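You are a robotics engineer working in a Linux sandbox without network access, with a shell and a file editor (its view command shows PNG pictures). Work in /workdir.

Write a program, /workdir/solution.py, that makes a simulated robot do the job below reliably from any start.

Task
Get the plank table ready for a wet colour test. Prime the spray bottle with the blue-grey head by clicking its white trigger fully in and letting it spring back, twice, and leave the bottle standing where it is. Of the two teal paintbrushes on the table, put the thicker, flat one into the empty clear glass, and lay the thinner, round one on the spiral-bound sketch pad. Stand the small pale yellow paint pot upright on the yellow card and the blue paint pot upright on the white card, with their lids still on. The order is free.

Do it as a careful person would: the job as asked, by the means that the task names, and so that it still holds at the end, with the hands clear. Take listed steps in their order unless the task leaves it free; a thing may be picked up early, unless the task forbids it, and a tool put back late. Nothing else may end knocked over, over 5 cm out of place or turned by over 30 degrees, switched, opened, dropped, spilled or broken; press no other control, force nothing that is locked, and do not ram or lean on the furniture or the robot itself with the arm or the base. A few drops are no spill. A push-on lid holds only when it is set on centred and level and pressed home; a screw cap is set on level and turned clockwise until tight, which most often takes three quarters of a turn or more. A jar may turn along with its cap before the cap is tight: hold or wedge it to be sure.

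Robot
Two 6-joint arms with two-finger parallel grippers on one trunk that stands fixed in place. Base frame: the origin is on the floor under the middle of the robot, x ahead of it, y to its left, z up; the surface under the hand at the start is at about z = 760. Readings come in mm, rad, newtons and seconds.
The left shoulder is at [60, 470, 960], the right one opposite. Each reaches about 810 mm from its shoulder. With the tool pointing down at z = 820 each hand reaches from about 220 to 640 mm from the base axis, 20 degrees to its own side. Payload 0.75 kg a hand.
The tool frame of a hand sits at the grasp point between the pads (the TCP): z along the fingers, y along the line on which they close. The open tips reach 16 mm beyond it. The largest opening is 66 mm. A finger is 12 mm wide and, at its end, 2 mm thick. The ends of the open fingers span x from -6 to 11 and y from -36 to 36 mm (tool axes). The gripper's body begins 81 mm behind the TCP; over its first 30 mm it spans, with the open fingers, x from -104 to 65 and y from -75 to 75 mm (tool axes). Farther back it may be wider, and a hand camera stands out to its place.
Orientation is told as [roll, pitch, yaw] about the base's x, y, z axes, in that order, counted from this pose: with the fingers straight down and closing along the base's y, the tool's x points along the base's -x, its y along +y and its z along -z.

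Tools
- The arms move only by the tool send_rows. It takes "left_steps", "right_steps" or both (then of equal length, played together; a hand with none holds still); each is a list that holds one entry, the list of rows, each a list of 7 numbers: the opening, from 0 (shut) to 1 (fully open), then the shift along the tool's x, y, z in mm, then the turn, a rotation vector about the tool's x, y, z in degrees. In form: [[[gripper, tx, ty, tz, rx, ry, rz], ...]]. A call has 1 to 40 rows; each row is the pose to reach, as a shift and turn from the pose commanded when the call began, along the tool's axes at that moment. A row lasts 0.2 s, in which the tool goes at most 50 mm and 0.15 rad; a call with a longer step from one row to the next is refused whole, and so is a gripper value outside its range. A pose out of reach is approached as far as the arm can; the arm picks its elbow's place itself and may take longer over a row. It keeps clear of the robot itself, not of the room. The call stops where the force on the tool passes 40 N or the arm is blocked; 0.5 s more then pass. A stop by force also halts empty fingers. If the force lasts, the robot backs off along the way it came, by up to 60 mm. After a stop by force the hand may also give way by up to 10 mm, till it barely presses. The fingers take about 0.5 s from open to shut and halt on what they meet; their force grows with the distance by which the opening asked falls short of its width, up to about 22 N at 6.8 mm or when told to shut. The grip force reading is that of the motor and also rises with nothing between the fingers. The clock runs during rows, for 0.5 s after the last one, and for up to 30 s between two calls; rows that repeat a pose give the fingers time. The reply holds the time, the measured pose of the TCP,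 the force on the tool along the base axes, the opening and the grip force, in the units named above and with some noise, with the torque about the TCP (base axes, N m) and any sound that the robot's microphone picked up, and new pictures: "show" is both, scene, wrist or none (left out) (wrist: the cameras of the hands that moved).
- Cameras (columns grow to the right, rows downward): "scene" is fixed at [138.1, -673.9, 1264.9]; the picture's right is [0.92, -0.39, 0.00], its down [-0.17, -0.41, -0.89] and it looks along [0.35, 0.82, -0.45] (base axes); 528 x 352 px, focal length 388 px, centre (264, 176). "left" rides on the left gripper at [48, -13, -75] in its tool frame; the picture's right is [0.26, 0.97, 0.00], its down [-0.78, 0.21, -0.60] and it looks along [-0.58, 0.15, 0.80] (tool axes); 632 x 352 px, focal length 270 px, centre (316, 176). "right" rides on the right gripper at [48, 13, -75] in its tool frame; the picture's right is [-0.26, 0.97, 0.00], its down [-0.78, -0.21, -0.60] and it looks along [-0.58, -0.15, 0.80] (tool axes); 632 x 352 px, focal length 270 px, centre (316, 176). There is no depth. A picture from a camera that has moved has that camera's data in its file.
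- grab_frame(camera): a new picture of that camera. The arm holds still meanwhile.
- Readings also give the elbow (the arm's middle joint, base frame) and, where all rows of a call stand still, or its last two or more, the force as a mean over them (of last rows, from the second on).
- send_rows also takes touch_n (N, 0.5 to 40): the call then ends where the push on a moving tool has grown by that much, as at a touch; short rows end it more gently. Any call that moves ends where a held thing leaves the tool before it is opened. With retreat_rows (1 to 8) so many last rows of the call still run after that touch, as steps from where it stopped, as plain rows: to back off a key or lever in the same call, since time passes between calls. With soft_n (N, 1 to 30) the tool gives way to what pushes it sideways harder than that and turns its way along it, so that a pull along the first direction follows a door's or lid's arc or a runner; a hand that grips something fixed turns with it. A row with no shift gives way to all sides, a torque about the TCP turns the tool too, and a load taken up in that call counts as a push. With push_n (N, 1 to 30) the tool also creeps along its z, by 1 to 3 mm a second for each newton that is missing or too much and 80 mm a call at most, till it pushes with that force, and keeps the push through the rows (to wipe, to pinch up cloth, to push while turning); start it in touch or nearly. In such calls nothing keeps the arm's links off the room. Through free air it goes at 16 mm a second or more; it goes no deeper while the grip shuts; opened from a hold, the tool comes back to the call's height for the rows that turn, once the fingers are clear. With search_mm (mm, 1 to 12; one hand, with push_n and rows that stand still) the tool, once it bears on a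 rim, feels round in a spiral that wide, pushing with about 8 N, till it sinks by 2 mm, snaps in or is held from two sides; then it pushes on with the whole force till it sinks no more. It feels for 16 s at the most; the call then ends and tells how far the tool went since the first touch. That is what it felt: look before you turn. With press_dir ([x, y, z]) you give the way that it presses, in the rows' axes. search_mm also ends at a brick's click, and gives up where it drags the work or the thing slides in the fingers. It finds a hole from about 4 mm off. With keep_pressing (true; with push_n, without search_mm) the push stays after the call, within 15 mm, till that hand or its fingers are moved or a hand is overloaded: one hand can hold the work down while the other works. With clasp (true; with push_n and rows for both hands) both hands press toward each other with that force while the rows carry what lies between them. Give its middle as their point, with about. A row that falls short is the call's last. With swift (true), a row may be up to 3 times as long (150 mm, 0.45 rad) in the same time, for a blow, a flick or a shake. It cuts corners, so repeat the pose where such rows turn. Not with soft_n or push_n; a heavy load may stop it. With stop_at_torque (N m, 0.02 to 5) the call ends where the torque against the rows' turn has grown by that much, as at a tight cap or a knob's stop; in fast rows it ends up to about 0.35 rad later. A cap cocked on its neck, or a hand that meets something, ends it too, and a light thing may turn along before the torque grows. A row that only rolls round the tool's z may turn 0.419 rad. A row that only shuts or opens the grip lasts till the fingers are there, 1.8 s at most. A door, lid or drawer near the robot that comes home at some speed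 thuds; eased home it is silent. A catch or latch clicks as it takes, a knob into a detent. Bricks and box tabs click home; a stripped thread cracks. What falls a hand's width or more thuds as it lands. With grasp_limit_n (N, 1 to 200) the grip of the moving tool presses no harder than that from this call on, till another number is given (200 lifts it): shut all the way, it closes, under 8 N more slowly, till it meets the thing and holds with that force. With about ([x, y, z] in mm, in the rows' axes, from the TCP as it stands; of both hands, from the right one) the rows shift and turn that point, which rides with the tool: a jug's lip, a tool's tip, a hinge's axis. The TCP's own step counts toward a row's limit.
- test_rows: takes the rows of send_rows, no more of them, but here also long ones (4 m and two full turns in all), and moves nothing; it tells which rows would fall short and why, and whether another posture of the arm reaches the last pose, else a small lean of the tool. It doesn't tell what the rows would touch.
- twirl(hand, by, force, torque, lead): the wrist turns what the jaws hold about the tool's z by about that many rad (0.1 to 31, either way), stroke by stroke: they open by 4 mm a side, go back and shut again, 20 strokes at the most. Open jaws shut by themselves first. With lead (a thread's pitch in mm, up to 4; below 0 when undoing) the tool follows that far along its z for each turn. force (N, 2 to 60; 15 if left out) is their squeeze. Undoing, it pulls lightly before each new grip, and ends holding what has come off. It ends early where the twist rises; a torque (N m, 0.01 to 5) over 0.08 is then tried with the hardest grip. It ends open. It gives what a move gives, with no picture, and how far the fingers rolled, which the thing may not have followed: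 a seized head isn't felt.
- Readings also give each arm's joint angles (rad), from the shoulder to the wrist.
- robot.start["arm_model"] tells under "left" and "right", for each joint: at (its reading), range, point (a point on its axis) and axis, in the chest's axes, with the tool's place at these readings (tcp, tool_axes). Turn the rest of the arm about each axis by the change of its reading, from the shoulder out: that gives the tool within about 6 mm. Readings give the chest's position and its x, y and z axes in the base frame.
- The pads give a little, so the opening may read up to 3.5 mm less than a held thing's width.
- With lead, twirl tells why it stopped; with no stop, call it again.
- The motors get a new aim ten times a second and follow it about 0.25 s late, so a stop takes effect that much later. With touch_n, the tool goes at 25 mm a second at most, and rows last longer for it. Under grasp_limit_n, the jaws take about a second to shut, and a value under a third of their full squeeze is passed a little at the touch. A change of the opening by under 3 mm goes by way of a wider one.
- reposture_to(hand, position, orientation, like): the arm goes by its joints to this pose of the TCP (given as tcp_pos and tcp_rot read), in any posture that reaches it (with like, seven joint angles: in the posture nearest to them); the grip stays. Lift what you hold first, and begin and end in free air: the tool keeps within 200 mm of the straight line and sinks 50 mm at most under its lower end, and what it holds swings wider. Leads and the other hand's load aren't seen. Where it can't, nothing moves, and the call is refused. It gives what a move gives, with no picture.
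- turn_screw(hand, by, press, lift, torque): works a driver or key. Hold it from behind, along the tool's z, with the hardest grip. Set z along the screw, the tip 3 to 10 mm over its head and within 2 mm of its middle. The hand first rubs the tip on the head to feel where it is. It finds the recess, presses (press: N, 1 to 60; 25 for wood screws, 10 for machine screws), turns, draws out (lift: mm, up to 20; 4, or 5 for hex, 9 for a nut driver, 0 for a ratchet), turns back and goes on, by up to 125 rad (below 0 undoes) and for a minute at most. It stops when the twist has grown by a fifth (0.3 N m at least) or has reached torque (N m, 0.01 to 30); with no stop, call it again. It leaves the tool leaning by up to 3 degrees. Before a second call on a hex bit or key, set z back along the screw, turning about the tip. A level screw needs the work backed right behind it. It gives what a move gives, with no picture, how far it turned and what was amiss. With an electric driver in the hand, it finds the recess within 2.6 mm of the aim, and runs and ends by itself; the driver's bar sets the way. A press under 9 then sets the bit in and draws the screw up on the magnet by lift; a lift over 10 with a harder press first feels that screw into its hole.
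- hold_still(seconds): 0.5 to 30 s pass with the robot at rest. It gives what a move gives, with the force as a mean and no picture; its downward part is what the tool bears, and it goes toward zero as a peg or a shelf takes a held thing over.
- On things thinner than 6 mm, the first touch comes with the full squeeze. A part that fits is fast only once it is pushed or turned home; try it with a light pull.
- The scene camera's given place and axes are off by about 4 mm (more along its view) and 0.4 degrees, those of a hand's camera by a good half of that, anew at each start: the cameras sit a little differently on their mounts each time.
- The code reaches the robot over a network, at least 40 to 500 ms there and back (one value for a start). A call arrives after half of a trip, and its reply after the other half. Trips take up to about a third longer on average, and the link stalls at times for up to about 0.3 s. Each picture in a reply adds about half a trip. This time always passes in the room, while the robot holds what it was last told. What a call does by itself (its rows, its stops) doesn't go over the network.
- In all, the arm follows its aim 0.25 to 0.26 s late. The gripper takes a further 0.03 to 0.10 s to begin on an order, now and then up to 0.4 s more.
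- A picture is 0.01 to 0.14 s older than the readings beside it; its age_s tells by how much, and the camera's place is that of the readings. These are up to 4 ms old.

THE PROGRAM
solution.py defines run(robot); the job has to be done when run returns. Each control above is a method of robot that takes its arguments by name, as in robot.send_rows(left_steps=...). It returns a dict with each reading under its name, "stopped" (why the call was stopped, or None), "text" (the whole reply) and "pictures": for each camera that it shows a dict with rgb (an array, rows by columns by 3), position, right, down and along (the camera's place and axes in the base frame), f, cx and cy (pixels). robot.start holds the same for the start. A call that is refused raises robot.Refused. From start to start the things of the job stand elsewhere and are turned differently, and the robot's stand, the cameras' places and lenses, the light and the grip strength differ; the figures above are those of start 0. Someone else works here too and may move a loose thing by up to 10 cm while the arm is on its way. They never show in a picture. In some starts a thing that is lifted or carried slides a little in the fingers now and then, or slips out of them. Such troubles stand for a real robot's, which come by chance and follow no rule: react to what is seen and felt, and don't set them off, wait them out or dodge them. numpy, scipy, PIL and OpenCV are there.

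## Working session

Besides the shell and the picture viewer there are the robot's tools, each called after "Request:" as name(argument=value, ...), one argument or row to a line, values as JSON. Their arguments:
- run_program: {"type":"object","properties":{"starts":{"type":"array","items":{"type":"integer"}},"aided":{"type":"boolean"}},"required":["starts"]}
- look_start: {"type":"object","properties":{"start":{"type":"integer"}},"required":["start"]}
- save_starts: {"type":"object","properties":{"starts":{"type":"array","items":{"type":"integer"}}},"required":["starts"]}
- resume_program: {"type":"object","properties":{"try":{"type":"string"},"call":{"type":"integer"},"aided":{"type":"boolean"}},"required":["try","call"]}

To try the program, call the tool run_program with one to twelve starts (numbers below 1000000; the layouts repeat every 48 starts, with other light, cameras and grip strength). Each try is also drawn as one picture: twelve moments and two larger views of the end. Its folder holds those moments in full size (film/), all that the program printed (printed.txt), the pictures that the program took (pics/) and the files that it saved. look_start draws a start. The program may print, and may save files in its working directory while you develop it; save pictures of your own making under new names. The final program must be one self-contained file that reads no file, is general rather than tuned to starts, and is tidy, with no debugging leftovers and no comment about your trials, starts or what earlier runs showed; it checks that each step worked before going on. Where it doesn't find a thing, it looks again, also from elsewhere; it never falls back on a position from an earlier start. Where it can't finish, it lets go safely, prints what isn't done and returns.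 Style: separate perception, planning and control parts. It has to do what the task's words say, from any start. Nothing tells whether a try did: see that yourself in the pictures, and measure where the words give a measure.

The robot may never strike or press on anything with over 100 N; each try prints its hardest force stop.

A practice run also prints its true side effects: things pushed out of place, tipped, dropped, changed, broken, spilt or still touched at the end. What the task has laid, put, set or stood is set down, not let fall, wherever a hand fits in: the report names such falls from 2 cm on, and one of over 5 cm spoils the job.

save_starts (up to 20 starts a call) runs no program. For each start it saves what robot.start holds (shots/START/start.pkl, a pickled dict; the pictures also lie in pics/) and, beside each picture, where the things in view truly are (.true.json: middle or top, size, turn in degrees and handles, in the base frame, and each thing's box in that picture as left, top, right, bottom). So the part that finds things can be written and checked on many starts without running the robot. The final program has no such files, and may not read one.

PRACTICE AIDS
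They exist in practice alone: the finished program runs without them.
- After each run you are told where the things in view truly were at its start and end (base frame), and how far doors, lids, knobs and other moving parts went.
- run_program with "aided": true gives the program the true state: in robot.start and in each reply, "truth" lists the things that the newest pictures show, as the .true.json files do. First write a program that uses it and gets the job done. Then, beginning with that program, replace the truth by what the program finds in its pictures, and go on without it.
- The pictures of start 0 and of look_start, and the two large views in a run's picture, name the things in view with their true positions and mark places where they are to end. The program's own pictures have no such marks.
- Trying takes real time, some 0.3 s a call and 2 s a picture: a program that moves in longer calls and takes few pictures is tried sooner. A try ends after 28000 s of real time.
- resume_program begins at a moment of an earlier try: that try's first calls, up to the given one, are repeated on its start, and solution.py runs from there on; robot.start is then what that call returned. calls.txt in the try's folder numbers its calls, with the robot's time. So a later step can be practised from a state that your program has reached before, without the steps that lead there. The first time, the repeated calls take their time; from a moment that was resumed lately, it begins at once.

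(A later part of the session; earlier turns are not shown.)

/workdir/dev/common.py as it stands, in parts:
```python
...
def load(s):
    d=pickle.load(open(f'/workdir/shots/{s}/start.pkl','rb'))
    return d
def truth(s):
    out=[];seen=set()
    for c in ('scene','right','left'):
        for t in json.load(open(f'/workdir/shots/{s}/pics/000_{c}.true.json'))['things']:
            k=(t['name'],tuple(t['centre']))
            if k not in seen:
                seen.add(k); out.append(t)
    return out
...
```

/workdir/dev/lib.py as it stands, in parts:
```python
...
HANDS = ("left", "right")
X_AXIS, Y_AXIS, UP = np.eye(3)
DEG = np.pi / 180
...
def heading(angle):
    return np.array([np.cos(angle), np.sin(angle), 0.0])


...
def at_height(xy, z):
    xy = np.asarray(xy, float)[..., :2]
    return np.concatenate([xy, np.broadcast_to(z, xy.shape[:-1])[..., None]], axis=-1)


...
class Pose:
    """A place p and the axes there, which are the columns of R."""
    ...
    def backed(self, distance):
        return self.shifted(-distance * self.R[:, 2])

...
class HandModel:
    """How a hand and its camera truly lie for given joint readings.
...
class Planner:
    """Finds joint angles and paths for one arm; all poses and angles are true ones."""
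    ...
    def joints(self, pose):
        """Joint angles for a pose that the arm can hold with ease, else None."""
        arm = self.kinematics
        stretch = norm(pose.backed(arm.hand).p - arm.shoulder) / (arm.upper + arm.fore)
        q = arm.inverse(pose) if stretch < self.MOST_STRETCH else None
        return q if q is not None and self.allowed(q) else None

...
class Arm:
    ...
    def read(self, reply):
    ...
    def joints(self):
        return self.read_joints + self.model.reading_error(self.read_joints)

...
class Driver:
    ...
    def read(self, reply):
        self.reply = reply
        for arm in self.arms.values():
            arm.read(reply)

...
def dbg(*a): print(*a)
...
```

```bash
cd /workdir; cat src/p2_locate.py
```

```text
# ======================================================================================
# Perception: where the hands truly are
# ======================================================================================

FINGER_TIP = np.array([2.0, 0.0, 16.0])
# The outline of an open finger's dark inner face near its end, in the tool frame.
FINGER_FACE = np.array([[18.4, 29.9, -16.0], [7.9, 33.3, 14.8], [-2.5, 33.4, 15.2],
                        [-11.7, 35.5, -16.0]])
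# Outlines of the two fingers in the left hand's picture, open and shut.
FINGER_OUTLINES = np.array([
    [[[227, 95], [227, 121], [112, 352], [-200, 352], [-150, 110], [0, 98], [100, 97]],
     [[322, 118], [322, 142], [322, 352], [80, 352], [135, 170], [175, 148], [205, 150]]],
    [[[407, 139], [394, 159], [422, 352], [800, 352], [760, 250], [600, 220], [560, 212]],
     [[322, 118], [322, 142], [322, 352], [560, 352], [552, 245], [520, 216], [435, 188]]]],
    float)


def blur(image, sigma):
    return cv2.GaussianBlur(np.asarray(image, np.float32), (0, 0), sigma)


def grow(mask, pixels):
    """Widens a mask, or shrinks it for a negative number of pixels."""
    disc = cv2.getStructuringElement(cv2.MORPH_ELLIPSE, (2 * abs(pixels) + 1,) * 2)
    return (cv2.dilate if pixels > 0 else cv2.erode)(mask.astype(np.uint8), disc) > 0


def sample(image, pixels):
    """The image's values at any array of pixels; zero outside."""
    flat = np.clip(pixels, -1e4, 1e4).reshape(-1, 2).astype(np.float32)
    sheet = np.vstack([flat, np.zeros((-len(flat) % 256, 2), np.float32)]).reshape(-1, 256, 2)
    values = cv2.remap(np.asarray(image, np.float32), sheet, None, cv2.INTER_LINEAR)
    return values.reshape(-1, *image.shape[2:])[:len(flat)].reshape(pixels.shape[:-1]
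                                                                    + image.shape[2:])


def climb(score, start, steps, halvings=4):
    """A local maximum of score, by steps along each parameter that get ever finer."""
    best, steps = np.array(start, float), np.array(steps, float)
    best_score = score(best)
    for _ in range(halvings + 1):
        for _ in range(12):
            trials = [best + sign * step for step in np.diag(steps) if step.any()
                      for sign in (1, -1)]
            scores = [score(trial) for trial in trials]
            if max(scores) <= best_score:
                break
            best, best_score = trials[int(np.argmax(scores))], max(scores)
        steps /= 2
    return best, best_score


class Picture:
    """A camera's picture; pose has the picture's right, down and along as its axes."""

    def __init__(self, data):
        self.rgb = np.asarray(data["rgb"])
        self.focal = data["f"]
        self.centre = np.array([data["cx"], data["cy"]]) - 0.5
        axes = np.column_stack([data["right"], data["down"], data["along"]])
        self.pose = Pose(np.array(data["position"], float), Rotation.from_matrix(axes).as_matrix())
        self.free = np.ones(self.rgb.shape[:2], bool)

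    def project(self, points, pose=None):
        local = (pose or self.pose).to_local(points)
        depth = local[..., 2:]
        pixels = self.focal * local[..., :2] / np.maximum(depth, 1.0) + self.centre
        return np.where(depth > 1.0, pixels, -1e4)

    def rays(self, pixels):
        return at_height((pixels - self.centre) / self.focal, 1.0) @ self.pose.R.T

    def on_plane(self, pixels, z):
        rays = self.rays(pixels)
        return self.pose.p + rays * (z - self.pose.p[2]) / np.minimum(rays[..., 2:], -1e-3)

    def sees(self, points):
        return sample(self.free, self.project(points)) > 0.99

    def from_above(self, image, z=TABLE_Z):
        """The image as a plan of the level plane at height z."""
        local = np.column_stack([self.pose.R[1], self.pose.R[0],
                                 self.pose.to_local(at_height(PLAN_CORNER, z))])
        lens = np.array([[self.focal, 0, self.centre[0]], [0, self.focal, self.centre[1]],
                         [0, 0, 1]])
        plan = cv2.warpPerspective(np.asarray(image, np.float32), lens @ local, PLAN_SHAPE[::-1],
                                   flags=cv2.INTER_LINEAR | cv2.WARP_INVERSE_MAP)
        plan[local[2, 0] * PLAN_COLUMNS + local[2, 1] * PLAN_ROWS + local[2, 2] < 10] = 0
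        return plan


# Plans have a pixel a millimetre, with rows along x and columns along y.
PLAN_CORNER = np.array([220.0, -620.0])
PLAN_SHAPE = (700, 1200)
PLAN_ROWS, PLAN_COLUMNS = np.indices(PLAN_SHAPE, np.float32)


def plan_distance(point):
    x, y = point[:2] - PLAN_CORNER
    return cv2.magnitude(PLAN_ROWS - np.float32(x), PLAN_COLUMNS - np.float32(y))


class HandPicture(Picture):
    """A hand camera's picture, with the joint readings it was taken at."""

    def __init__(self, data, model, opening):
        super().__init__(data)
        self.model = model
        self.joints = model.kinematics.inverse(self.pose @ model.told_mount.inverse())
        self.pose = model.camera(self.joints)
        share = opening / FULL_OPENING
        outlines = share * FINGER_OUTLINES[:, 0] + (1 - share) * FINGER_OUTLINES[:, 1]
        fingers = np.zeros(self.free.shape, np.uint8)
        for outline in outlines:
            cv2.fillPoly(fingers, [np.int32(outline)], 1)
        self.fingers = (fingers if model.hand == "left" else fingers[:, ::-1]) > 0
        self.free = ~grow(self.fingers, 9)
        self.grain = self.grain_pose = self.has_grain = None

    def flatten_grain(self, wood):
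        """Keeps a plan of the wood's grain, as the present pose has it."""
        height = self.pose.p[2] - TABLE_Z
        shade = np.log(cv2.cvtColor(self.rgb, cv2.COLOR_RGB2GRAY) + np.float32(10))
        shade = self.from_above(blur(shade, np.clip(0.4 * self.focal / height, 0.3, 1.5)))
        known = (self.from_above(wood & self.free) > 0.99) & (
            plan_distance(self.pose.p) < min(450, 2.6 * height))
        known = known.astype(np.float32)
        level = cv2.blur(shade * known, (15, 15)) / (cv2.blur(known, (15, 15)) + 1e-3)
        self.grain = ((blur(shade, 0.9) - level) * known).astype(np.float16)
        self.has_grain = cv2.blur(known, (2 * PATCH + 1,) * 2) > 0.93
        self.grain_pose = self.pose


class HandModel:
    """How a hand and its camera truly lie for given joint readings.

    The parameters are the joints' zero errors, the give of four joints under gravity, and a
    turn of the camera about the finger tips.
    """

    SPREAD = np.array([1.5, 1.5, 2.0, 3.0, 3.0, 3.0, 0.08, 0.12, 0.5, 0.5, 0.2, 0.2, 0.2]) * DEG
    PLAY = np.array([0.1, 0.08, 0.1, 0.15, 0.15, 0.15]) * DEG

    def __init__(self, hand, start):
        self.hand = hand
        chest = Pose(np.round(start["chest position"]), np.eye(3))
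        told = start["arm_model"][hand]
        self.kinematics = Kinematics(told, chest)
        joints = np.array(told["at"])[Kinematics.MOVING_JOINTS] * self.kinematics.signs
        self.told_mount = (self.kinematics.forward(joints).inverse()
                           @ Picture(start["pictures"][hand]).pose)
        self.mount = self.told_mount
        self.parameters = np.zeros(len(self.SPREAD))
        self.last_seen, self.last_play = joints, np.zeros(6)

    def true_joints(self, joints):
        give = self.parameters[6:10] * self.kinematics.gravity_load(joints)[1:5]
        return joints + self.parameters[:6] + np.r_[0.0, give, 0.0]

    def reading_error(self, joints):
        """True less read joint angles, with the play seen in the last picture if near."""
        nearness = np.exp(-(norm(joints - self.last_seen) / 0.6) ** 2)
        return self.true_joints(joints) - joints + nearness * self.last_play

    def note_play(self, picture):
        expected, slope, covariance = self.linearised(picture.joints)
        self.last_seen = picture.joints
        self.last_play = self.PLAY ** 2 * (
            slope[:, :6].T @ np.linalg.solve(covariance, picture.pose.minus(expected)))

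    def camera_in_tool(self):
        return Pose(FINGER_TIP, turn(self.parameters[10:])) @ self.mount.shifted(-FINGER_TIP)

    def camera(self, joints):
        return self.kinematics.forward(self.true_joints(joints)) @ self.camera_in_tool()

    def linearised(self, joints):
        """The camera's pose, its slope by the parameters, and its covariance from play."""
        true = self.true_joints(joints)
        tool = self.kinematics.forward(true)
        camera = tool @ self.camera_in_tool()
        by_joints = self.kinematics.jacobian(true, camera.p)
        by_give = by_joints[:, 1:5] * self.kinematics.gravity_load(joints)[1:5]
        by_mount = np.vstack([skew(tool.to_base(FINGER_TIP) - camera.p) @ tool.R, tool.R])
        covariance = (by_joints * self.PLAY ** 2) @ by_joints.T + np.diag(
            [0.2 ** 2] * 3 + [(0.02 * DEG) ** 2] * 3)
        return camera, np.hstack([by_joints, by_give, by_mount]), covariance

    def fit_mount(self, pictures):
        """Shifts the camera on its mount till the open fingers' edges fit the pictures."""
        shade = blur(np.median([picture.rgb[..., 0] for picture in pictures], axis=0), 0.8)
        shares = np.linspace(0.1, 0.9, 14)[:, None, None]
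        edge = (1 - shares) * FINGER_FACE[:-1] + shares * FINGER_FACE[1:]
        outward = np.cross(Y_AXIS, unit(np.diff(FINGER_FACE, axis=0)))
        sides = np.array([edge + 0.5 * outward, edge - 0.5 * outward])
        sides = np.stack([sides, sides * [1, -1, 1]], axis=1)
        axes = np.array([*self.told_mount.R.T[:2], unit(FINGER_TIP - self.told_mount.p)])

        def score(shift):
            outside, inside = sample(
                shade, pictures[0].project(sides, self.told_mount.shifted(shift @ axes)))
            return np.tanh((outside - inside) / 60).mean()

        across = np.arange(-5.6, 5.7, 0.7)
        rough = max(np.array(list(product(across, across, range(-10, 11, 2)))), key=score)
        self.mount = self.told_mount.shifted(climb(score, rough, [0.3, 0.3, 1.0])[0] @ axes)


PATCH = 13


def match_grain(first, second, reach, region):
    """Pixels of two pictures that show the same spots of wood, or None."""
    spots = first.has_grain & second.has_grain & region
    edge = PATCH + reach
    spots[:edge] = spots[-edge:] = spots[:, :edge] = spots[:, -edge:] = False
    spots = np.argwhere(spots[::9, ::9]) * 9
    pairs = []
    for i, j in spots[np.linspace(0, len(spots) - 1, min(len(spots), 110)).astype(int)]:
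        patch = first.grain[i - PATCH:i + PATCH + 1, j - PATCH:j + PATCH + 1]
        window = second.grain[i - edge:i + edge + 1, j - edge:j + edge + 1]
        fit = cv2.matchTemplate(np.float32(window), np.float32(patch), cv2.TM_CCOEFF_NORMED)
        a, b = np.unravel_index(fit.argmax(), fit.shape)
        if fit[a, b] < 0.72 or min(a, b) == 0 or max(a, b) == 2 * reach:
            continue
        w = fit[a - 1:a + 2, b - 1:b + 2].astype(float)
        mixed = (w[0, 2] + w[2, 0] - w[0, 0] - w[2, 2]) / 4
        curvature = np.array([[2 * w[1, 1] - w[0, 1] - w[2, 1], mixed],
                              [mixed, 2 * w[1, 1] - w[1, 0] - w[1, 2]]])
        if np.linalg.eigvalsh(curvature)[0] > 0.008:
            fine = np.linalg.solve(curvature, [w[2, 1] - w[0, 1], w[1, 2] - w[1, 0]]) / 2
            pairs.append([[i, j], [i + a - reach + fine[0], j + b - reach + fine[1]]])
    if len(pairs) < 8:
        return None
    pairs = np.array(pairs) + PLAN_CORNER
    _, agree = cv2.estimateAffine2D(pairs[:, 0].copy(), pairs[:, 1].copy(),
                                    ransacReprojThreshold=0.8 + 0.08 * reach)
    if agree is None or agree.sum() < 8:
        return None
    pairs = at_height(pairs[agree.ravel() > 0], TABLE_Z)
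    return (first.project(pairs[:, 0], first.grain_pose),
            second.project(pairs[:, 1], second.grain_pose))


class Locator:
    """Finds the true pose of every hand picture and, with them, each hand's model.

    Spots of grain that two pictures share must fall on the same spot of the table, and each
    picture must lie near where its hand's model puts it.
    """

    MATCH_NOISE = 0.5

    def __init__(self, start):
        self.models = {hand: HandModel(hand, start) for hand in HANDS}
        self.pictures = []
        self.links = {}
        self.table = np.ones(PLAN_SHAPE, bool)
        self.wood_colour = {}

    def calibrate(self, pictures):
        """Begins with overlapping pictures from high above, taken with open fingers."""
        self.pictures = list(pictures)
        for hand, model in self.models.items():
            own = [picture for picture in pictures if picture.model is model]
            model.fit_mount(own)
            self.wood_colour[hand] = self.usual_colour(own)
        for reach, across in ((24, False), (10, False), (34, True), (6, True)):
            for picture in pictures:
                picture.flatten_grain(self.wood(picture))
            self.links = {}
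            for first, second in product(range(len(pictures)), repeat=2):
                same_hand = pictures[first].model is pictures[second].model
                if first < second and (same_hand or across):
                    self.link(first, second, min(reach, 8) if across and same_hand else reach)
            self.adjust(6, lenience=reach / 4)
        self.outline_table()

    def add(self, picture):
        """Locates a further picture by the earlier ones; tells whether any of them matched."""
        index = len(self.pictures)
        self.pictures.append(picture)
        for reach in (12, 4):
            picture.flatten_grain(self.wood(picture))
            shown = (picture.has_grain & self.table)[::6, ::6]
            shared = [np.sum(other.has_grain[::6, ::6] & shown) for other in self.pictures[:-1]]
            linked = 0
            for other in np.argsort(shared)[::-1][:8]:
                if shared[other] > 8 and linked < 4:
                    linked += self.link(other, index, reach)
            before = picture.pose
            self.adjust(3, lenience=reach / 4)
            if norm(picture.pose.minus(before) * [1, 1, 1, 200, 200, 200]) < 1.0:
                break
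        picture.model.note_play(picture)
        return linked > 0

    @staticmethod
    def usual_colour(pictures):
        middle = at_height(np.mgrid[420:760:6, -260:260:6].reshape(2, -1).T, TABLE_Z)
        return np.median(np.vstack([sample(p.rgb, p.project(middle[p.sees(middle)]))
                                    for p in pictures]), axis=0)

    def wood(self, picture):
        colour = np.log((blur(picture.rgb, 2) + 8) / (self.wood_colour[picture.model.hand] + 8))
        shade = colour.mean(axis=2, keepdims=True)
        return grow((norm(colour - shade) < 0.17) & (shade[..., 0] < 0.62), -2)

    def link(self, first, second, reach):
        pixels = match_grain(self.pictures[first], self.pictures[second], reach, self.table)
        if pixels is not None:
            self.links[first, second] = pixels
        return pixels is not None

    def outline_table(self):
        spots = []
        for (first, second), pixels in self.links.items():
            a, b = (self.pictures[i].on_plane(p, TABLE_Z) for i, p in zip((first, second), pixels))
            spots.append(a[norm(a - b) < 0.6, :2] - PLAN_CORNER)
        spots = np.vstack(spots)
        spots = spots[KDTree(spots).query_ball_point(spots, 30, return_length=True) >= 12]
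        table = np.zeros(PLAN_SHAPE, np.uint8)
        cv2.fillConvexPoly(table, cv2.convexHull(np.int32(spots[:, ::-1])), 1)
        self.table = table > 0

    def adjust(self, rounds, lenience):
        """Gauss-Newton over all poses and both models, with outliers weighed down."""
        size = len(HandModel.SPREAD)
        first_model = 6 * len(self.pictures)
        slots = {hand: first_model + size * k + np.arange(size) for k, hand in enumerate(HANDS)}
        for tolerance in np.geomspace(max(lenience, 0.5), 0.5, rounds):
            normal = np.zeros((first_model + 2 * size,) * 2)
            gradient = np.zeros(len(normal))

            def include(slot, slope, weighted_slope, residual):
                normal[np.ix_(slot, slot)] += weighted_slope.T @ slope
                gradient[slot] += weighted_slope.T @ residual

            for hand, model in self.models.items():
                include(slots[hand], np.eye(size), np.diag(model.SPREAD ** -2), model.parameters)
            for i, picture in enumerate(self.pictures):
                expected, by_model, covariance = picture.model.linearised(picture.joints)
                slope = np.hstack([np.eye(6), -by_model])
                include(np.r_[6 * i:6 * i + 6, slots[picture.model.hand]], slope,
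                        np.linalg.solve(covariance, slope), picture.pose.minus(expected))
            for (i, j), pixels in self.links.items():
                pair = self.pictures[i], self.pictures[j]
                a, b = (picture.on_plane(p, TABLE_Z) for picture, p in zip(pair, pixels))
                slope = np.hstack([self.spot_slope(pair[0], (a + b) / 2),
                                   -self.spot_slope(pair[1], (a + b) / 2)])
                weight = self.MATCH_NOISE ** -2 / (1 + (norm(a - b) / tolerance) ** 2)
                include(np.r_[6 * i:6 * i + 6, 6 * j:6 * j + 6], slope,
                        slope * np.repeat(weight, 2)[:, None], (a - b)[:, :2].ravel())
            step = -np.linalg.solve(normal, gradient)
            for i, picture in enumerate(self.pictures):
                picture.pose = picture.pose.plus(step[6 * i:6 * i + 6])
            for hand, model in self.models.items():
                model.parameters = model.parameters + step[slots[hand]]

    @staticmethod
    def spot_slope(picture, spots):
        """How the spots seen on the table move as the picture's pose changes."""
        rays = spots - picture.pose.p
        onto_table = np.eye(3)[:2] - (rays[:, :2] / rays[:, 2:])[:, :, None] * UP
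        return np.concatenate([onto_table, -onto_table @ skew(rays)], axis=2).reshape(-1, 6)
```

```bash
cd /workdir; cat src/p4_plan.py src/p5_control.py; cat dev/mk.sh dev/dbg.py dev/common.py dev/loc.py dev/exp2.py
```

```text
# ======================================================================================
# Planning
# ======================================================================================

# The hand as balls (x, y, z, radius) in the tool frame; a finger's y counts from its face.
FINGER_BALLS = np.array([[2.5, 1.5, 11, 5], [3, 3, 0, 8], [3, 5, -17, 13], [4, 9, -39, 20],
                         [4, 13, -63, 27]])
BODY_BALLS = np.array([[0, -48, -105, 33], [0, -16, -105, 33], [0, 16, -105, 33],
                       [0, 48, -105, 33], [50, 0, -84, 27], [-84, 0, -126, 38],
                       [-45, 0, -140, 28], [0, 0, -150, 42], [0, 0, -200, 48]], float)
NO_BALLS = np.zeros((0, 4))
BENCH_EDGE, BENCH_TOP = 235.0, 845.0


class Planner:
    """Finds joint angles and paths for one arm; all poses and angles are true ones."""

    JOINT_MARGIN = np.array([0.15, 0.1, 0.1, 0.2, 0.1, 0.17])
    LEAST_WRIST_BEND = 0.3
    MOST_STRETCH = 0.982

    def __init__(self, kinematics):
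        self.kinematics = kinematics

    def joints(self, pose):
        """Joint angles for a pose that the arm can hold with ease, else None."""
        arm = self.kinematics
        stretch = norm(pose.backed(arm.hand).p - arm.shoulder) / (arm.upper + arm.fore)
        q = arm.inverse(pose) if stretch < self.MOST_STRETCH else None
        return q if q is not None and self.allowed(q) else None

    def allowed(self, q):
        return q[4] > self.LEAST_WRIST_BEND and np.all(
            (q > self.kinematics.low + self.JOINT_MARGIN)
            & (q < self.kinematics.high - self.JOINT_MARGIN))

    def clearance(self, q, posts, opening=FULL_OPENING, load=NO_BALLS, fingers_low=False):
        """The least gap of arm, hand and load to the posts (x, y, radius, top) and the table.

        With fingers_low, the fingers and the load may come down to the table.
        """
        points, _, tool = self.kinematics.chain(q)
        finger = FINGER_BALLS + [0, opening / 2, 0, 0]
        low = np.vstack([finger, finger * [1, -1, 1, 1], load])
        balls = np.vstack([low, BODY_BALLS])
        forearm = np.linspace(points[2], points[3], 6)
        centres = np.vstack([tool.to_base(balls[:, :3]), forearm])
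        radii = np.r_[balls[:, 3], np.full(len(forearm), 36.0)]
        over_table = centres[:, 2] - TABLE_Z - radii
        over_bench = np.hypot(np.maximum(centres[:, 0] - BENCH_EDGE, 0),
                              np.maximum(centres[:, 2] - BENCH_TOP, 0)) - radii
        gap = min(over_table[len(low) if fingers_low else 0:].min(), over_bench.min())
        if len(posts):
            beside = norm(centres[:, None, :2] - posts[:, :2]) - posts[:, 2]
            above = centres[:, None, 2] - posts[:, 3]
            outside = np.hypot(np.maximum(beside, 0), np.maximum(above, 0))
            gap = min(gap, (outside + np.minimum(np.maximum(beside, above), 0)
                            - radii[:, None]).min())
        return gap

    def line(self, start, *poses):
        """Joint angles along straight moves of the tool through the poses, else None."""
        path, here = [start], self.kinematics.forward(start)
        for pose in poses:
            twist = pose.minus(here)
            steps = int(max(norm(twist[:3]) / 8, norm(twist[3:]) / 0.06)) + 1
            for share in np.linspace(0, 1, steps + 1)[1:]:
                q = self.kinematics.inverse(here.plus(share * twist))
                    return None
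                path.append(q)
            here = pose

    def route(self, start, goal, posts, opening=FULL_OPENING, load=NO_BALLS):
        """A sweep of the joints that rises as far as is needed to keep clear, and its gap."""
        def gap(q):
            return self.clearance(q, posts, opening, load)

        shares = np.linspace(0, 1, 33)[:, None]
        wanted = min(30.0, min(gap(start), gap(goal)) - 4)
        rise = np.minimum(1, 5 * np.minimum(shares, 1 - shares))
        best = None, -np.inf
        for lift in (0.0, 0.08, 0.16, 0.28, 0.42, 0.6):
            across = shares if lift == 0 else np.clip((shares - 0.1) / 0.8, 0, 1)
            path = start + across * (goal - start) + lift * rise * np.array([0, -1, 0, 0, 0, 0])
            least = min(gap(q) for q in path)
            if least > best[1]:
                best = path, least
            if least >= wanted:
                break
        return best


# ======================================================================================
# Control
# ======================================================================================

class Setback(Exception):
    """A step did not go as planned; it may be tried again."""


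class Arm:
    """One soft arm. Its joints trail their command by an amount that depends on the way they
    last turned; that lag is measured after each move and commanded in advance on the next."""

    USUAL_LAG = np.array([[4, 24, 10, 6, 5, 5], [-4, -10, -8, -4, -5, -5]]) / 1000
    ROW_SHIFT, ROW_TURN = 46.0, 0.135

    def __init__(self, model):
        self.hand = model.hand
        self.model = model
        self.kinematics = model.kinematics
        self.planner = Planner(model.kinematics)
        self.lag = self.USUAL_LAG.copy()
        self.grip = 1.0
        self.read_joints = self.read_pose = self.commanded = self.opening = self.way = None

    def read(self, reply):
        self.opening = reply[self.hand + "_opening"]
        self.read_pose = Pose(np.array(reply[self.hand + "_tcp_pos"], float),
                              tool_rotation(*reply[self.hand + "_tcp_rot"]))
        told = (np.array(reply[self.hand + "_joint angles"])[Kinematics.MOVING_JOINTS]
                * self.kinematics.signs)
        fine = self.kinematics.inverse(self.read_pose)
        self.read_joints = fine if fine is not None and np.abs(fine - told).max() < 0.02 else told

    @property
    def joints(self):
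        return self.read_joints + self.model.reading_error(self.read_joints)

    @property
    def pose(self):
        return self.kinematics.forward(self.joints)

    def commands(self, path, speed):
        """Joint commands, one a row, that take the arm smoothly along a path of true angles."""
        places = np.array([self.kinematics.forward(q).p for q in path])
        lengths = np.maximum(norm(np.diff(places, axis=0)), 220 * norm(np.diff(path, axis=0)))
        along = np.r_[0, np.cumsum(lengths + 1e-6)]
        rows = int(along[-1] / (0.2 * speed) * 1.3) + 2
        phase = np.arange(1, rows + 1) / rows
        eased = along[-1] * (phase - 0.7 * np.sin(2 * np.pi * phase) / (2 * np.pi))
        aims = np.column_stack([np.interp(eased, along, column) for column in path.T])
        aims = aims - [self.model.reading_error(q - self.model.parameters[:6]) for q in aims]

        reached, lag = self.read_joints.copy(), self.read_joints - self.commanded
        self.way = np.zeros(6)
        commands = []
        for row, aim in enumerate(aims):
            ahead = aims[min(row + 1, rows - 1)] - reached
            turning = np.abs(ahead) > 0.0009
            self.way[turning] = np.sign(ahead[turning])
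            lag = np.where(turning, np.where(ahead > 0, self.lag[1], self.lag[0]), lag)
            reached = np.where(turning, aim, reached)
            commands.append(reached - lag)
        return self.within_row_limits(commands)

    def within_row_limits(self, commands):
        rows, last = [], self.commanded
        for q in commands:
            twist = self.kinematics.forward(q).minus(self.kinematics.forward(last))
            parts = int(max(norm(twist[:3]) / self.ROW_SHIFT, norm(twist[3:]) / self.ROW_TURN)) + 1
            rows += list(np.linspace(last, q, parts + 1)[1:])
            last = q
        return rows

    def rows(self, commands):
        origin = self.kinematics.forward(self.commanded).inverse()
        steps = [origin @ self.kinematics.forward(q) for q in commands]
        return [[float(self.grip), *step.p.tolist(), *(turn_vector(step.R) / DEG).tolist()]
                for step in steps]

    def learn_lag(self):
        lag = np.clip(self.read_joints - self.commanded,
                      self.USUAL_LAG[1] - 0.02, self.USUAL_LAG[0] + 0.02)
        for side, way in enumerate((-1, 1)):
            self.lag[side] = np.where(self.way == way, lag, self.lag[side])


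class Driver:
    """Moves both arms, works their grippers and takes located pictures."""

    FAST, STEADY, SLOW = 130.0, 70.0, 25.0
    ROWS_A_CALL = 20

    def __init__(self, robot, locator):
        self.robot = robot
        self.locator = locator
        self.arms = {hand: Arm(locator.models[hand]) for hand in HANDS}
        self.read(robot.start)
        for arm in self.arms.values():
            self.command_in_place(arm)

    def read(self, reply):
        self.reply = reply
        for arm in self.arms.values():
            arm.read(reply)

    def command_in_place(self, arm):
        """Makes the commanded pose, which no reading tells, equal to the pose as read."""
        arm.commanded = arm.read_joints
        try:
            self.read(self.robot.reposture_to(
                hand=arm.hand, position=self.reply[arm.hand + "_tcp_pos"],
                orientation=self.reply[arm.hand + "_tcp_rot"],
                like=self.reply[arm.hand + "_joint angles"]))
        except self.robot.Refused as refusal:
            print(f"The {arm.hand} arm kept its former command: {refusal}")

    def send(self, commands, **options):
        """Plays joint commands, a list for each arm; raises Setback if the robot stops."""
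        count = max(len(rows) for rows in commands.values())
        commands = {arm: rows + rows[-1:] * (count - len(rows)) for arm, rows in commands.items()}
        for first in range(0, count, self.ROWS_A_CALL):
            part = {arm: rows[first:first + self.ROWS_A_CALL] for arm, rows in commands.items()}
            steps = {arm.hand + "_steps": [arm.rows(rows)] for arm, rows in part.items()}
            try:
                self.read(self.robot.send_rows(show="none", **steps, **options))
            except self.robot.Refused as refusal:
                raise Setback(f"a move was refused: {refusal}") from refusal
            for arm, rows in part.items():
                arm.commanded = rows[-1]
            stopped = self.reply["stopped"]
            if stopped:
                for arm in commands:
                    self.command_in_place(arm)
                raise Setback(f"a move was stopped: {stopped}")

    def follow(self, paths, speed, rest=2, learn=True):
        """Takes each arm along its path of true joint angles."""
        commands = {arm: arm.commands(path, speed) for arm, path in paths.items()}
        self.send({arm: rows + rows[-1:] * rest for arm, rows in commands.items()})
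        if learn:
            for arm in paths:
                arm.learn_lag()
        for arm, path in paths.items():
            dbg("  move", arm.hand, arm.pose.p, "err", arm.pose.p - arm.kinematics.forward(path[-1]).p, np.round((arm.joints - path[-1]) * 1000).astype(int), arm.way.astype(int), np.round((arm.read_joints - arm.commanded) * 1000).astype(int), "F", self.reply[arm.hand + "_force"])

    def straight(self, arm, *poses, speed=STEADY, **options):
        path = arm.planner.line(arm.joints, *poses)
        if path is None:
            raise Setback(f"the {arm.hand} arm cannot reach along the planned line")
        self.follow({arm: path}, speed, **options)

    def settle(self, arm, pose, tolerance):
        """Corrects the tool's pose till it is within the tolerance, or as near as it gets."""
        for _ in range(5):
            if norm(arm.pose.minus(pose) * [1, 1, 1, 40, 40, 40]) < tolerance:
                break
            self.straight(arm, pose, speed=self.SLOW, rest=3)

    def set_opening(self, arm, opening, rows=4, **options):
        arm.grip = float(np.clip(opening / FULL_OPENING, 0, 1))
        self.send({arm: [arm.commanded] * rows}, **options)

    def take_picture(self, arm):
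        data = self.robot.grab_frame(camera=arm.hand)["pictures"][arm.hand]
        return HandPicture(data, arm.model, arm.opening)

    def look(self, arm):
        picture = self.take_picture(arm)
        before = picture.pose
        matched = self.locator.add(picture)
        dbg("  look", arm.hand, matched, picture.pose.minus(before) * [1, 1, 1, 57, 57, 57])
        note("picture", arm.hand, picture.pose.p, picture.pose.R, arm.pose.p, arm.pose.R)
        return picture
#!/bin/bash
# builds dev/lib.py from the parts; with an argument also solution.py (dbg | final | an experiment file)
cd /workdir; cat src/p*.py > dev/lib.py
cat >> dev/lib.py <<'F'

def dbg(*a): print(*a)
def note(*a): pass
F
if [ "$1" = final ]; then cat src/p*.py | grep -v '^\s*\(dbg\|note\)(' > solution.py
elif [ "$1" = dbg ]; then cat src/p*.py dev/dbg.py > solution.py
elif [ -n "$1" ]; then cat src/p*.py dev/$1 dev/dbg.py > solution.py; fi


# ---- development only ----
import pickle as _pickle, traceback as _tb, time as _time
_LOG = []
class _Spy:
    def __init__(s, robot):
        s._r = robot; s.start = robot.start; s.Refused = robot.Refused
        _LOG.append(('start', {}, robot.start))
    def __getattr__(s, name):
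        f = getattr(s._r, name)
        def g(**kw):
            r = f(**kw); _LOG.append((name, kw, r))
            if r.get('stopped') or 'sound' in r.get('text', '').lower():
                print('   [call %d t=%s] stopped=%s %s' % (len(_LOG) - 1, r.get('time_s'), r.get('stopped'), [l for l in r['text'].splitlines() if 'sound' in l.lower()]))
            return r
        return g
_NOTES = []
def note(*a):
    _NOTES.append((len(_LOG) - 1,) + a)
def dbg(*a):
    np.set_printoptions(precision=1, suppress=True, linewidth=200)
    print('[%d]' % (len(_LOG) - 1), *a)
_run = run
def run(robot):
    try:
        _run(_Spy(robot))
    except Exception:
        _tb.print_exc(); print(_tb.format_exc())
    finally:
        out = []
        for n, kw, r in _LOG:
            r = dict(r)
            if r.get('pictures'):
                r['pictures'] = {c: dict(p, rgb=cv2.imencode('.png', p['rgb'])[1]) for c, p in r['pictures'].items()}
            out.append((n, kw, r))
        _pickle.dump((out, _NOTES), open('log.pkl', 'wb'))
        print('cpu', round(_time.process_time(), 1))
import pickle, json, numpy as np, cv2
def load(s):
    d=pickle.load(open(f'/workdir/shots/{s}/start.pkl','rb'))
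    return d
def truth(s):
    out=[];seen=set()
    for c in ('scene','right','left'):
        for t in json.load(open(f'/workdir/shots/{s}/pics/000_{c}.true.json'))['things']:
            k=(t['name'],tuple(t['centre']))
            if k not in seen:
                seen.add(k); out.append(t)
    return out
def save(name,rgb,scale=1):
    if scale!=1: rgb=cv2.resize(rgb,None,fx=scale,fy=scale,interpolation=cv2.INTER_CUBIC)
    cv2.imwrite(f'/workdir/dev/out/{name}.png',np.ascontiguousarray(rgb[...,::-1]) if rgb.ndim==3 else rgb)
def tile(ims,n):
    h=max(i.shape[0] for i in ims); w=max(i.shape[1] for i in ims)
    ims=[np.pad(i,((0,h-i.shape[0]),(0,w-i.shape[1]),(0,0))) for i in ims]
    while len(ims)%n: ims.append(np.zeros_like(ims[0]))
    return np.vstack([np.hstack(ims[i:i+n]) for i in range(0,len(ims),n)])
def log(run):
    L,N=pickle.load(open(f'/workdir/runs/{run}/log.pkl','rb'))
    for _,_,r in L:
        for p in (r.get('pictures') or {}).values(): p['rgb']=cv2.imdecode(p['rgb'],1)
    return L,N
SURV=[0,1,3,5,6,8,9,10,13,14,19,25]
np.set_printoptions(precision=1,suppress=True,linewidth=200)
from lib import *
from common import *
import time,sys
def survey(run):
    L,N=log(run); st=L[0][2]; loc=Locator(st)
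    P=[HandPicture(r['pictures'][h],loc.models[h],66) for _,_,r in L[1:7] for h in HANDS]
    loc.calibrate(P); return loc,L
if __name__=='__main__':
  from ba1 import cardcorners,back
  for s in SURV:
    t=time.time(); loc,L=survey(f'004_start{s}'); t=time.time()-t
    E=[]
    for p in loc.pictures:
        v=dict(p=dict(rgb=p.rgb,f=p.focal,cx=316,cy=176),R=p.pose.R,c=p.pose.p)
        E+=[(p.on_plane(u.astype(float),760)-X)[:2] for u,X in cardcorners(v,truth(s))]
    dev=np.array([p.pose.minus(p.model.camera(p.joints))*[1,1,1,57,57,57] for p in loc.pictures])
    cross=sum(loc.pictures[i].model is not loc.pictures[j].model for i,j in loc.links)
    print(s,'%.1fs'%t,len(loc.links),cross,'card err',np.mean(E,0) if E else None,np.std(E,0) if E else None,'dev',np.round(dev.std(0),2).tolist())
    for h in HANDS: print('    ',np.round(loc.models[h].parameters/DEG,2).tolist())
    for p in loc.pictures: p.grain=p.has_grain=None
    pickle.dump(loc,open(f'out/loc{s}.pkl','wb'))
SURVEY=[(330,310,1035,0,0,5),(335,180,1035,0,0,-15),(440,175,1035,0,5,15),(540,200,1030,0,-15,-30),(520,320,1020,-12,-5,-45),(430,310,1000,10,10,25)]
def survey(robot):
    loc=Locator(robot.start); d=Driver(robot,loc); P=[]
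    for x,y,z,r,p,w in SURVEY:
        paths={}
        for h,s in zip(HANDS,(1,-1)):
            a=d.arms[h]; paths[a]=np.linspace(a.joints,a.planner.joints(Pose(np.array([x,s*y,z],float),tool_rotation(s*r*DEG,p*DEG,s*w*DEG))),20)
        d.follow(paths,d.FAST)
        P+=[d.take_picture(a) for a in paths]
    loc.calibrate(P); return loc,d
def run(robot):
    T={t['name']:t for t in robot.start['truth']}
    loc,d=survey(robot); a=d.arms['left']
    ax=np.array(T['water spray bottle']['centre'])-[0,12.5,0]
    posts=np.array([[*ax[:2],33,885],[ax[0],ax[1]-12,17,968],[ax[0],ax[1]+15,15,968],[ax[0],ax[1]+45,15,968]])
    def P(back,tilt,z=922,yaw=0,dy=14):
        zz=heading(yaw*DEG)*np.cos(tilt*DEG)-UP*np.sin(tilt*DEG); y=-heading((yaw+90)*DEG); R=np.column_stack([np.cross(y,zz),y,zz])
        return Pose(at_height(ax+[0,dy,0],z)-R@[2.5,0,11],R).backed(back)
    for args in ((110,35),(90,10,922,-35),(90,5),(45,5),(25,5)):
        q=a.planner.joints(P(*args)); path,g=a.planner.route(a.joints,q,posts); dbg(q,g)
        d.follow({a:path},d.FAST); d.settle(a,P(*args),.7); d.look(a)
    robot.grab_frame(camera='scene')
```

```bash
cd /workdir; cat runs/005_start8/printed.txt | cut -c1-230 | tail -50; ls runs/005_start8 runs/005_start8/pics; cat dev/col.py | head -60; python3 -c "
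import sys; sys.path.insert(0,'dev')
from common import *
for t in truth(8): print(t)
"
```

```text
[15]   move right [ 520.3 -319.7 1012.2] err [ 0.3  0.3 -7.8] [  2   7  14  -5 -13   3] [-1 -1  1  1  1 -1] [ 4 42  5 -6 -8  4] F [26.1, 6.0, 3.8]
[18]   move left [ 431.3  308.8 1002.6] err [ 1.3 -1.2  2.6] [  0   6 -17  -3  13   3] [-1 -1  1  1  1 -1] [ 2 39 -3 -2 -1  7] F [18.4, -7.1, 3.1]
[18]   move right [ 430.7 -310.1 1001.1] err [ 0.7 -0.1  1.1] [-2  0 -4  1  1 -2] [ 1 -1  1 -1  1  1] [-5 42  1  3 -7 -6] F [20.1, 8.5, 2.1]
[20] [-1.2  0.2  1.8  1.1  1.   1.4] 61.45428800510956
[23]   move left [383.5 102.3 990.1] err [-1.  -0.2  0.8] [ 0 -7  4 -5 -8  1] [-1  1  1  1 -1  1] [ 2  4  2 -6 -1  0] F [-0.4, 2.4, 2.8]
[24]   move left [383.6 102.7 987.4] err [-0.9  0.2 -1.9] [ 0  0  4 -4 -4  2] [ 0  1 -1  1  1  0] [  2   4   8 -10  -4   1] F [-4.4, 11.6, -0.2]
[25]   move left [384.5 102.2 989. ] err [ 0.1 -0.3 -0.4] [ 0  1  2  5 -2 -4] [ 0  0 -1  1  1 -1] [ 1  5 10 -5 -7  4] F [-2.0, 7.9, 0.5]
[26]   look left True [ 2.9 -0.2  3.  -0.  -0.4  0.1]
Traceback (most recent call last):
  File "solution.py", line 855, in run
    _run(_Spy(robot))
    ~~~~^^^^^^^^^^^^^
  File "solution.py", line 826, in run
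    q=a.planner.joints(P(*args)); path,g=a.planner.route(a.joints,q,posts); dbg(q,g)
                                         ~~~~~~~~~~~~~~~^^^^^^^^^^^^^^^^^^
  File "solution.py", line 620, in route
    wanted = min(30.0, min(gap(start), gap(goal)) - 4)
                                       ~~~^^^^^^
  File "solution.py", line 617, in gap
    return self.clearance(q, posts, opening, load)
           ~~~~~~~~~~~~~~^^^^^^^^^^^^^^^^^^^^^^^^^
  File "solution.py", line 581, in clearance
    points, _, tool = self.kinematics.chain(q)
                      ~~~~~~~~~~~~~~~~~~~~~^^^
  File "solution.py", line 127, in chain
    base = turn(UP * q[0])
                     ~^^^
TypeError: 'NoneType' object is not subscriptable
Traceback (most recent call last):
  File "solution.py", line 855, in run
    _run(_Spy(robot))
    ~~~~^^^^^^^^^^^^^
  File "solution.py", line 826, in run
    q=a.planner.joints(P(*args)); path,g=a.planner.route(a.joints,q,posts); dbg(q,g)
                                         ~~~~~~~~~~~~~~~^^^^^^^^^^^^^^^^^^
  File "solution.py", line 620, in route
    wanted = min(30.0, min(gap(start), gap(goal)) - 4)
                                       ~~~^^^^^^
  File "solution.py", line 617, in gap
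    return self.clearance(q, posts, opening, load)
           ~~~~~~~~~~~~~~^^^^^^^^^^^^^^^^^^^^^^^^^
  File "solution.py", line 581, in clearance
    points, _, tool = self.kinematics.chain(q)
                      ~~~~~~~~~~~~~~~~~~~~~^^^
  File "solution.py", line 127, in chain
    base = turn(UP * q[0])
                     ~^^^
TypeError: 'NoneType' object is not subscriptable

cpu 9.1
runs/005_start8:
calls.txt
film
film.png
log.pkl
pics
printed.txt
solution.py

runs/005_start8/pics:
000_left.json
000_left.png
000_right.json
000_right.png
000_scene.json
000_scene.png
005_left.json
005_left.png
006_right.json
006_right.png
008_left.json
008_left.png
009_right.json
009_right.png
012_left.json
012_left.png
013_right.json
013_right.png
015_left.json
015_left.png
016_right.json
016_right.png
019_left.json
019_left.png
020_right.json
020_right.png
022_left.json
022_left.png
023_right.json
023_right.png
032_left.json
032_left.png
from lib import *
from common import *
from collections import defaultdict
np.set_printoptions(precision=2)
D=defaultdict(list)
def feat(c): c=np.log(np.asarray(c,float)+4); return np.array([c[0]-c[1],c[2]-c[1],c.mean()])
for s in SURV:
    loc=pickle.load(open(f'out/loc{s}.pkl','rb')); T=truth(s)
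    b=np.array([t for t in T if t['name']=='water spray bottle'][0]['centre'])-[0,12.5,0]; o=b-[485,38.5,864]
    cards=sorted([t['centre'] for t in T if t['name']=='painting card'],key=lambda c:c[1])
    pts={'wcard':cards[0],'ycard':cards[1],'pad':[t for t in T if t['name']=='sketch pad'][0]['centre'],'ypot':o+[450,200,784],'bpot':o+[470,-90,784],'black':o+[420,-315,784],'orange':o+[455,-380,784],'purple':o+[425,-440,784],'green':o+[627,-331,784],'white':o+[450,-500,784],'head':at_height(b,958),'shoulder':at_height(b,885),'water':at_height(b,790)}
    for n in('flat','round'):
        t=[t for t in T if t['name']==n+' paintbrush'][0]; d=heading(t['yaw']*DEG)
        for k,a in (('teal',35),('grey',-15),('gold',-50),('hair',-86)): pts[n+k]=np.array(t['centre'])+a*d
    for p in loc.pictures:
        g=np.argwhere(loc.table[::5,::5])*5+PLAN_CORNER; g=at_height(g,760); g=g[p.sees(g)&(norm(g-p.pose.p)<600)]
        w=np.median(sample(p.rgb,p.project(g)),0); D['wood'].append(feat(w))
        D['woodspread'].extend(feat(c)-feat(w) for c in sample(blur(p.rgb,1),p.project(g[::20])))
        for n,X in pts.items():
            X=np.array(X,float)
            if not p.sees(X[None])[0] or norm(X-p.pose.p)>480: continue
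            u=p.project(X)
            if n[:4] in('flat','roun'):
                v=sample(p.rgb,u+np.mgrid[-4:5,-4:5].reshape(2,-1).T); v=np.median(v[np.argsort(v[:,0 if n[-4:] in('gold','hair') else 1])[-15:]],0)
            else: v=np.median(sample(p.rgb,u+np.mgrid[-3:4,-3:4].reshape(2,-1).T),0)
            D[n].append(feat(v)-feat(w))
for n,v in D.items(): print(n.ljust(10),len(v),*np.percentile(v,[5,50,95],axis=0).T)
{'name': 'spray bottle trigger', 'centre': [485.0, 128.0, 928.0], 'handles': [[485.0, 132.0, 926.0]], 'moves': 'turns', 'axis': [-1.0, 0.0, 0.0], 'pivot': [485.0, 125.0, 954.0], 'now': -0.0, 'shut_open': [0.0, 20.0], 'box': [292, 143, 301, 166]}
{'name': 'flat paintbrush', 'centre': [620.0, 328.0, 767.0], 'size': [189.0, 15.0, 14.0], 'yaw': -32.0, 'tilt': 2, 'foot_top_z': [757.0, 777.0], 'handles': [[605.0, 337.0, 767.0]], 'box': [362, 257, 428, 319]}
{'name': 'mixing glass', 'centre': [598.0, 217.0, 797.0], 'size': [68.0, 66.0, 75.0], 'yaw': 109.0, 'tilt': 0, 'foot_top_z': [760.0, 835.0], 'box': [315, 225, 355, 282]}
{'name': 'round paintbrush', 'centre': [427.0, -159.0, 764.0], 'size': [188.0, 10.0, 8.0], 'yaw': -16.0, 'tilt': 1, 'foot_top_z': [758.0, 769.0], 'handles': [[404.0, -152.0, 764.0]], 'box': [143, 174, 198, 216]}
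{'name': 'sketch pad', 'centre': [645.0, -109.0, 769.0], 'size': [109.0, 165.0, 19.0], 'yaw': 6.0, 'tilt': 0, 'foot_top_z': [760.0, 779.0], 'box': [94, 235, 201, 284]}
{'name': 'paint pot', 'centre': [450.0, 250.0, 770.0], 'size': [42.0, 40.0, 21.0], 'yaw': 90.0, 'tilt': 0, 'foot_top_z': [760.0, 781.0], 'box': [346, 219, 367, 230]}
{'name': 'painting card', 'centre': [420.0, 352.0, 760.0], 'size': [127.0, 76.0, 0.0], 'yaw': -10.0, 'tilt': 0, 'foot_top_z': [760.0, 760.0], 'box': [382, 204, 430, 246]}
{'name': 'paint pot', 'centre': [470.0, -40.0, 770.0], 'size': [42.0, 40.0, 21.0], 'yaw': 90.0, 'tilt': 0, 'foot_top_z': [760.0, 781.0], 'box': [206, 208, 226, 216]}
{'name': 'painting card', 'centre': [381.0, -25.0, 760.0], 'size': [127.0, 76.0, 0.0], 'yaw': 109.0, 'tilt': 0, 'foot_top_z': [760.0, 760.0], 'box': [207, 182, 258, 202]}
{'name': 'paint pot lid', 'centre': [470.0, -40.0, 781.0], 'size': [42.0, 42.0, 5.0], 'yaw': 90.0, 'tilt': 0, 'foot_top_z': [778.0, 784.0], 'box': [206, 198, 226, 211]}
{'name': 'water spray bottle', 'centre': [485.0, 101.0, 864.0], 'size': [91.0, 66.0, 208.0], 'yaw': 90.0, 'tilt': 0, 'foot_top_z': [760.0, 968.0], 'box': [258, 129, 308, 234]}
{'name': 'paint pot lid', 'centre': [420.0, -265.0, 781.0], 'size': [42.0, 42.0, 5.0], 'yaw': -69.0, 'tilt': 0, 'foot_top_z': [778.0, 784.0], 'box': [120, 175, 139, 186]}
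{'name': 'paint pot', 'centre': [420.0, -265.0, 770.0], 'size': [42.0, 40.0, 21.0], 'yaw': -69.0, 'tilt': 0, 'foot_top_z': [760.0, 781.0], 'box': [120, 182, 139, 191]}
{'name': 'paint pot lid', 'centre': [450.0, 250.0, 781.0], 'size': [42.0, 42.0, 5.0], 'yaw': 90.0, 'tilt': 0, 'foot_top_z': [778.0, 784.0], 'box': [346, 211, 367, 224]}
{'name': 'paint pot lid', 'centre': [455.0, -330.0, 781.0], 'size': [42.0, 42.0, 5.0], 'yaw': -136.0, 'tilt': 0, 'foot_top_z': [778.0, 784.0], 'box': [86, 179, 105, 190]}
{'name': 'paint pot', 'centre': [455.0, -330.0, 770.0], 'size': [42.0, 40.0, 21.0], 'yaw': -136.0, 'tilt': 0, 'foot_top_z': [760.0, 781.0], 'box': [87, 184, 106, 196]}
```

View /workdir/runs/005_start8/pics/032_left.png

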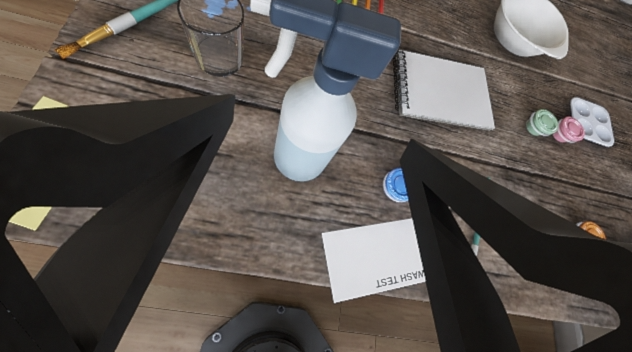

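View /workdir/runs/005_start8/pics/000_scene.png

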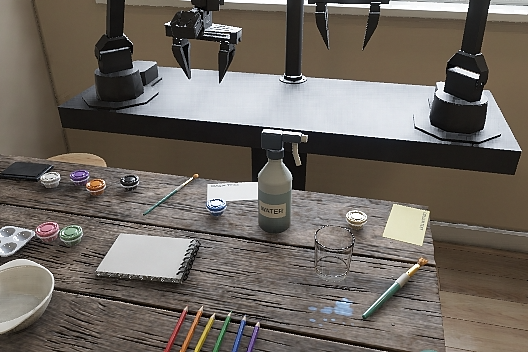

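```bash
cd /workdir; python3 - <<'E'
import re
s=open('dev/exp2.py').read()
s=s.replace("for args in ((110,35),(90,10,922,-35),(90,5),(45,5),(25,5)):","for args in ((110,35,950,-20),(110,35,950,25),(90,70,960,0),(110,20,930),(100,8,918),(60,8,918),(35,8,918)):")
s=s.replace("q=a.planner.joints(P(*args)); path","q=a.planner.joints(P(*args))\n        if q is None: dbg('no',args); continue\n        path")
open('dev/exp2.py','w').write(s)
E
dev/mk.sh exp2.py; cd dev; python3 - <<'E'
from lib import *
from common import *
st=load(8); 
for h in HANDS:
  m=HandModel(h,st); pl=Planner(m.kinematics)
  print(h,m.kinematics.low,m.kinematics.high)
  for ax in ([485,88.5,0],[535,-61,0],[485,-61,0],[535,88,0]):
    ax=np.array(ax,float)
    def P(back,tilt,z=922,yaw=0,dy=14):
        zz=heading(yaw*DEG)*np.cos(tilt*DEG)-UP*np.sin(tilt*DEG); y=-heading((yaw+90)*DEG); R=np.column_stack([np.cross(y,zz),y,zz])
        return Pose(at_height(ax+[0,dy,0],z)-R@[2.5,0,11],R).backed(back)
    print(ax,[pl.joints(P(*a)) for a in ((110,35,950,-20),(110,35,950,25),(90,70,960,0),(100,8,918),(0,8,918))])
E
```

```text
left [-3.1 -1.8  0.  -3.1 -1.8 -3.1] [3.1 1.2 3.1 3.1 2.2 3.1]
[485.   88.5   0. ] [array([-1. , -0. ,  2. ,  1.1,  0.6,  1.7]), array([-1.2,  0.6,  1.1,  1. ,  1.5,  1.4]), array([-0.9,  0.5,  1. ,  0.3,  1.5,  2.3]), array([-1.3,  0.5,  2. ,  1.7,  1.3,  0.7]), array([-1. ,  0.6,  1.8,  1.9,  1.1,  0.7])]
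[535. -61.   0.] [array([-1.1,  0.5,  1.3,  0.9,  0.8,  1.9]), None, None, array([-1.3,  0.9,  1.1,  1.6,  1.2,  1.1]), array([-1.1,  1.1,  0.8,  1.6,  1.1,  1.3])]
[485. -61.   0.] [array([-1.2,  0.4,  1.4,  1. ,  0.8,  1.8]), None, None, array([-1.3,  0.9,  1.2,  1.6,  1.3,  1.1]), array([-1.2,  1. ,  1. ,  1.6,  1.2,  1.2])]
[535.  88.   0.] [array([-0.9,  0.1,  1.9,  1.1,  0.5,  1.8]), array([-1.1,  0.7,  1. ,  1. ,  1.5,  1.5]), array([-0.8,  0.7,  0.6,  0.2,  1.6,  2.4]), array([-1.1,  0.5,  1.9,  1.8,  1.2,  0.7]), array([-0.9,  0.7,  1.6,  1.9,  1. ,  0.8])]
right [-3.1 -1.8  0.  -3.1 -1.8 -3.1] [3.1 1.2 3.1 3.1 2.2 3.1]
[485.   88.5   0. ] [None, array([ 1.2,  0.5,  1.2, -0.9,  0.8, -1.9]), None, array([ 1.4,  1.1,  0.7, -1.5,  1.3, -1.3]), None]
[535. -61.   0.] [array([ 1.2,  0.8,  0.7, -1. ,  1.5, -1.6]), array([ 0.9,  0.2,  1.8, -1. ,  0.5, -1.9]), None, array([ 1.2,  0.7,  1.6, -1.7,  1.2, -0.8]), array([ 1. ,  0.8,  1.4, -1.8,  1. , -0.9])]
[485. -61.   0.] [array([ 1.2,  0.7,  0.9, -1. ,  1.6, -1.5]), array([ 1. ,  0.1,  1.9, -1.1,  0.6, -1.8]), None, array([ 1.3,  0.6,  1.7, -1.7,  1.3, -0.8]), array([ 1.1,  0.7,  1.5, -1.8,  1.1, -0.8])]
[535.  88.   0.] [None, array([ 1.1,  0.6,  1.1, -0.8,  0.8, -2.1]), None, None, None]
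```

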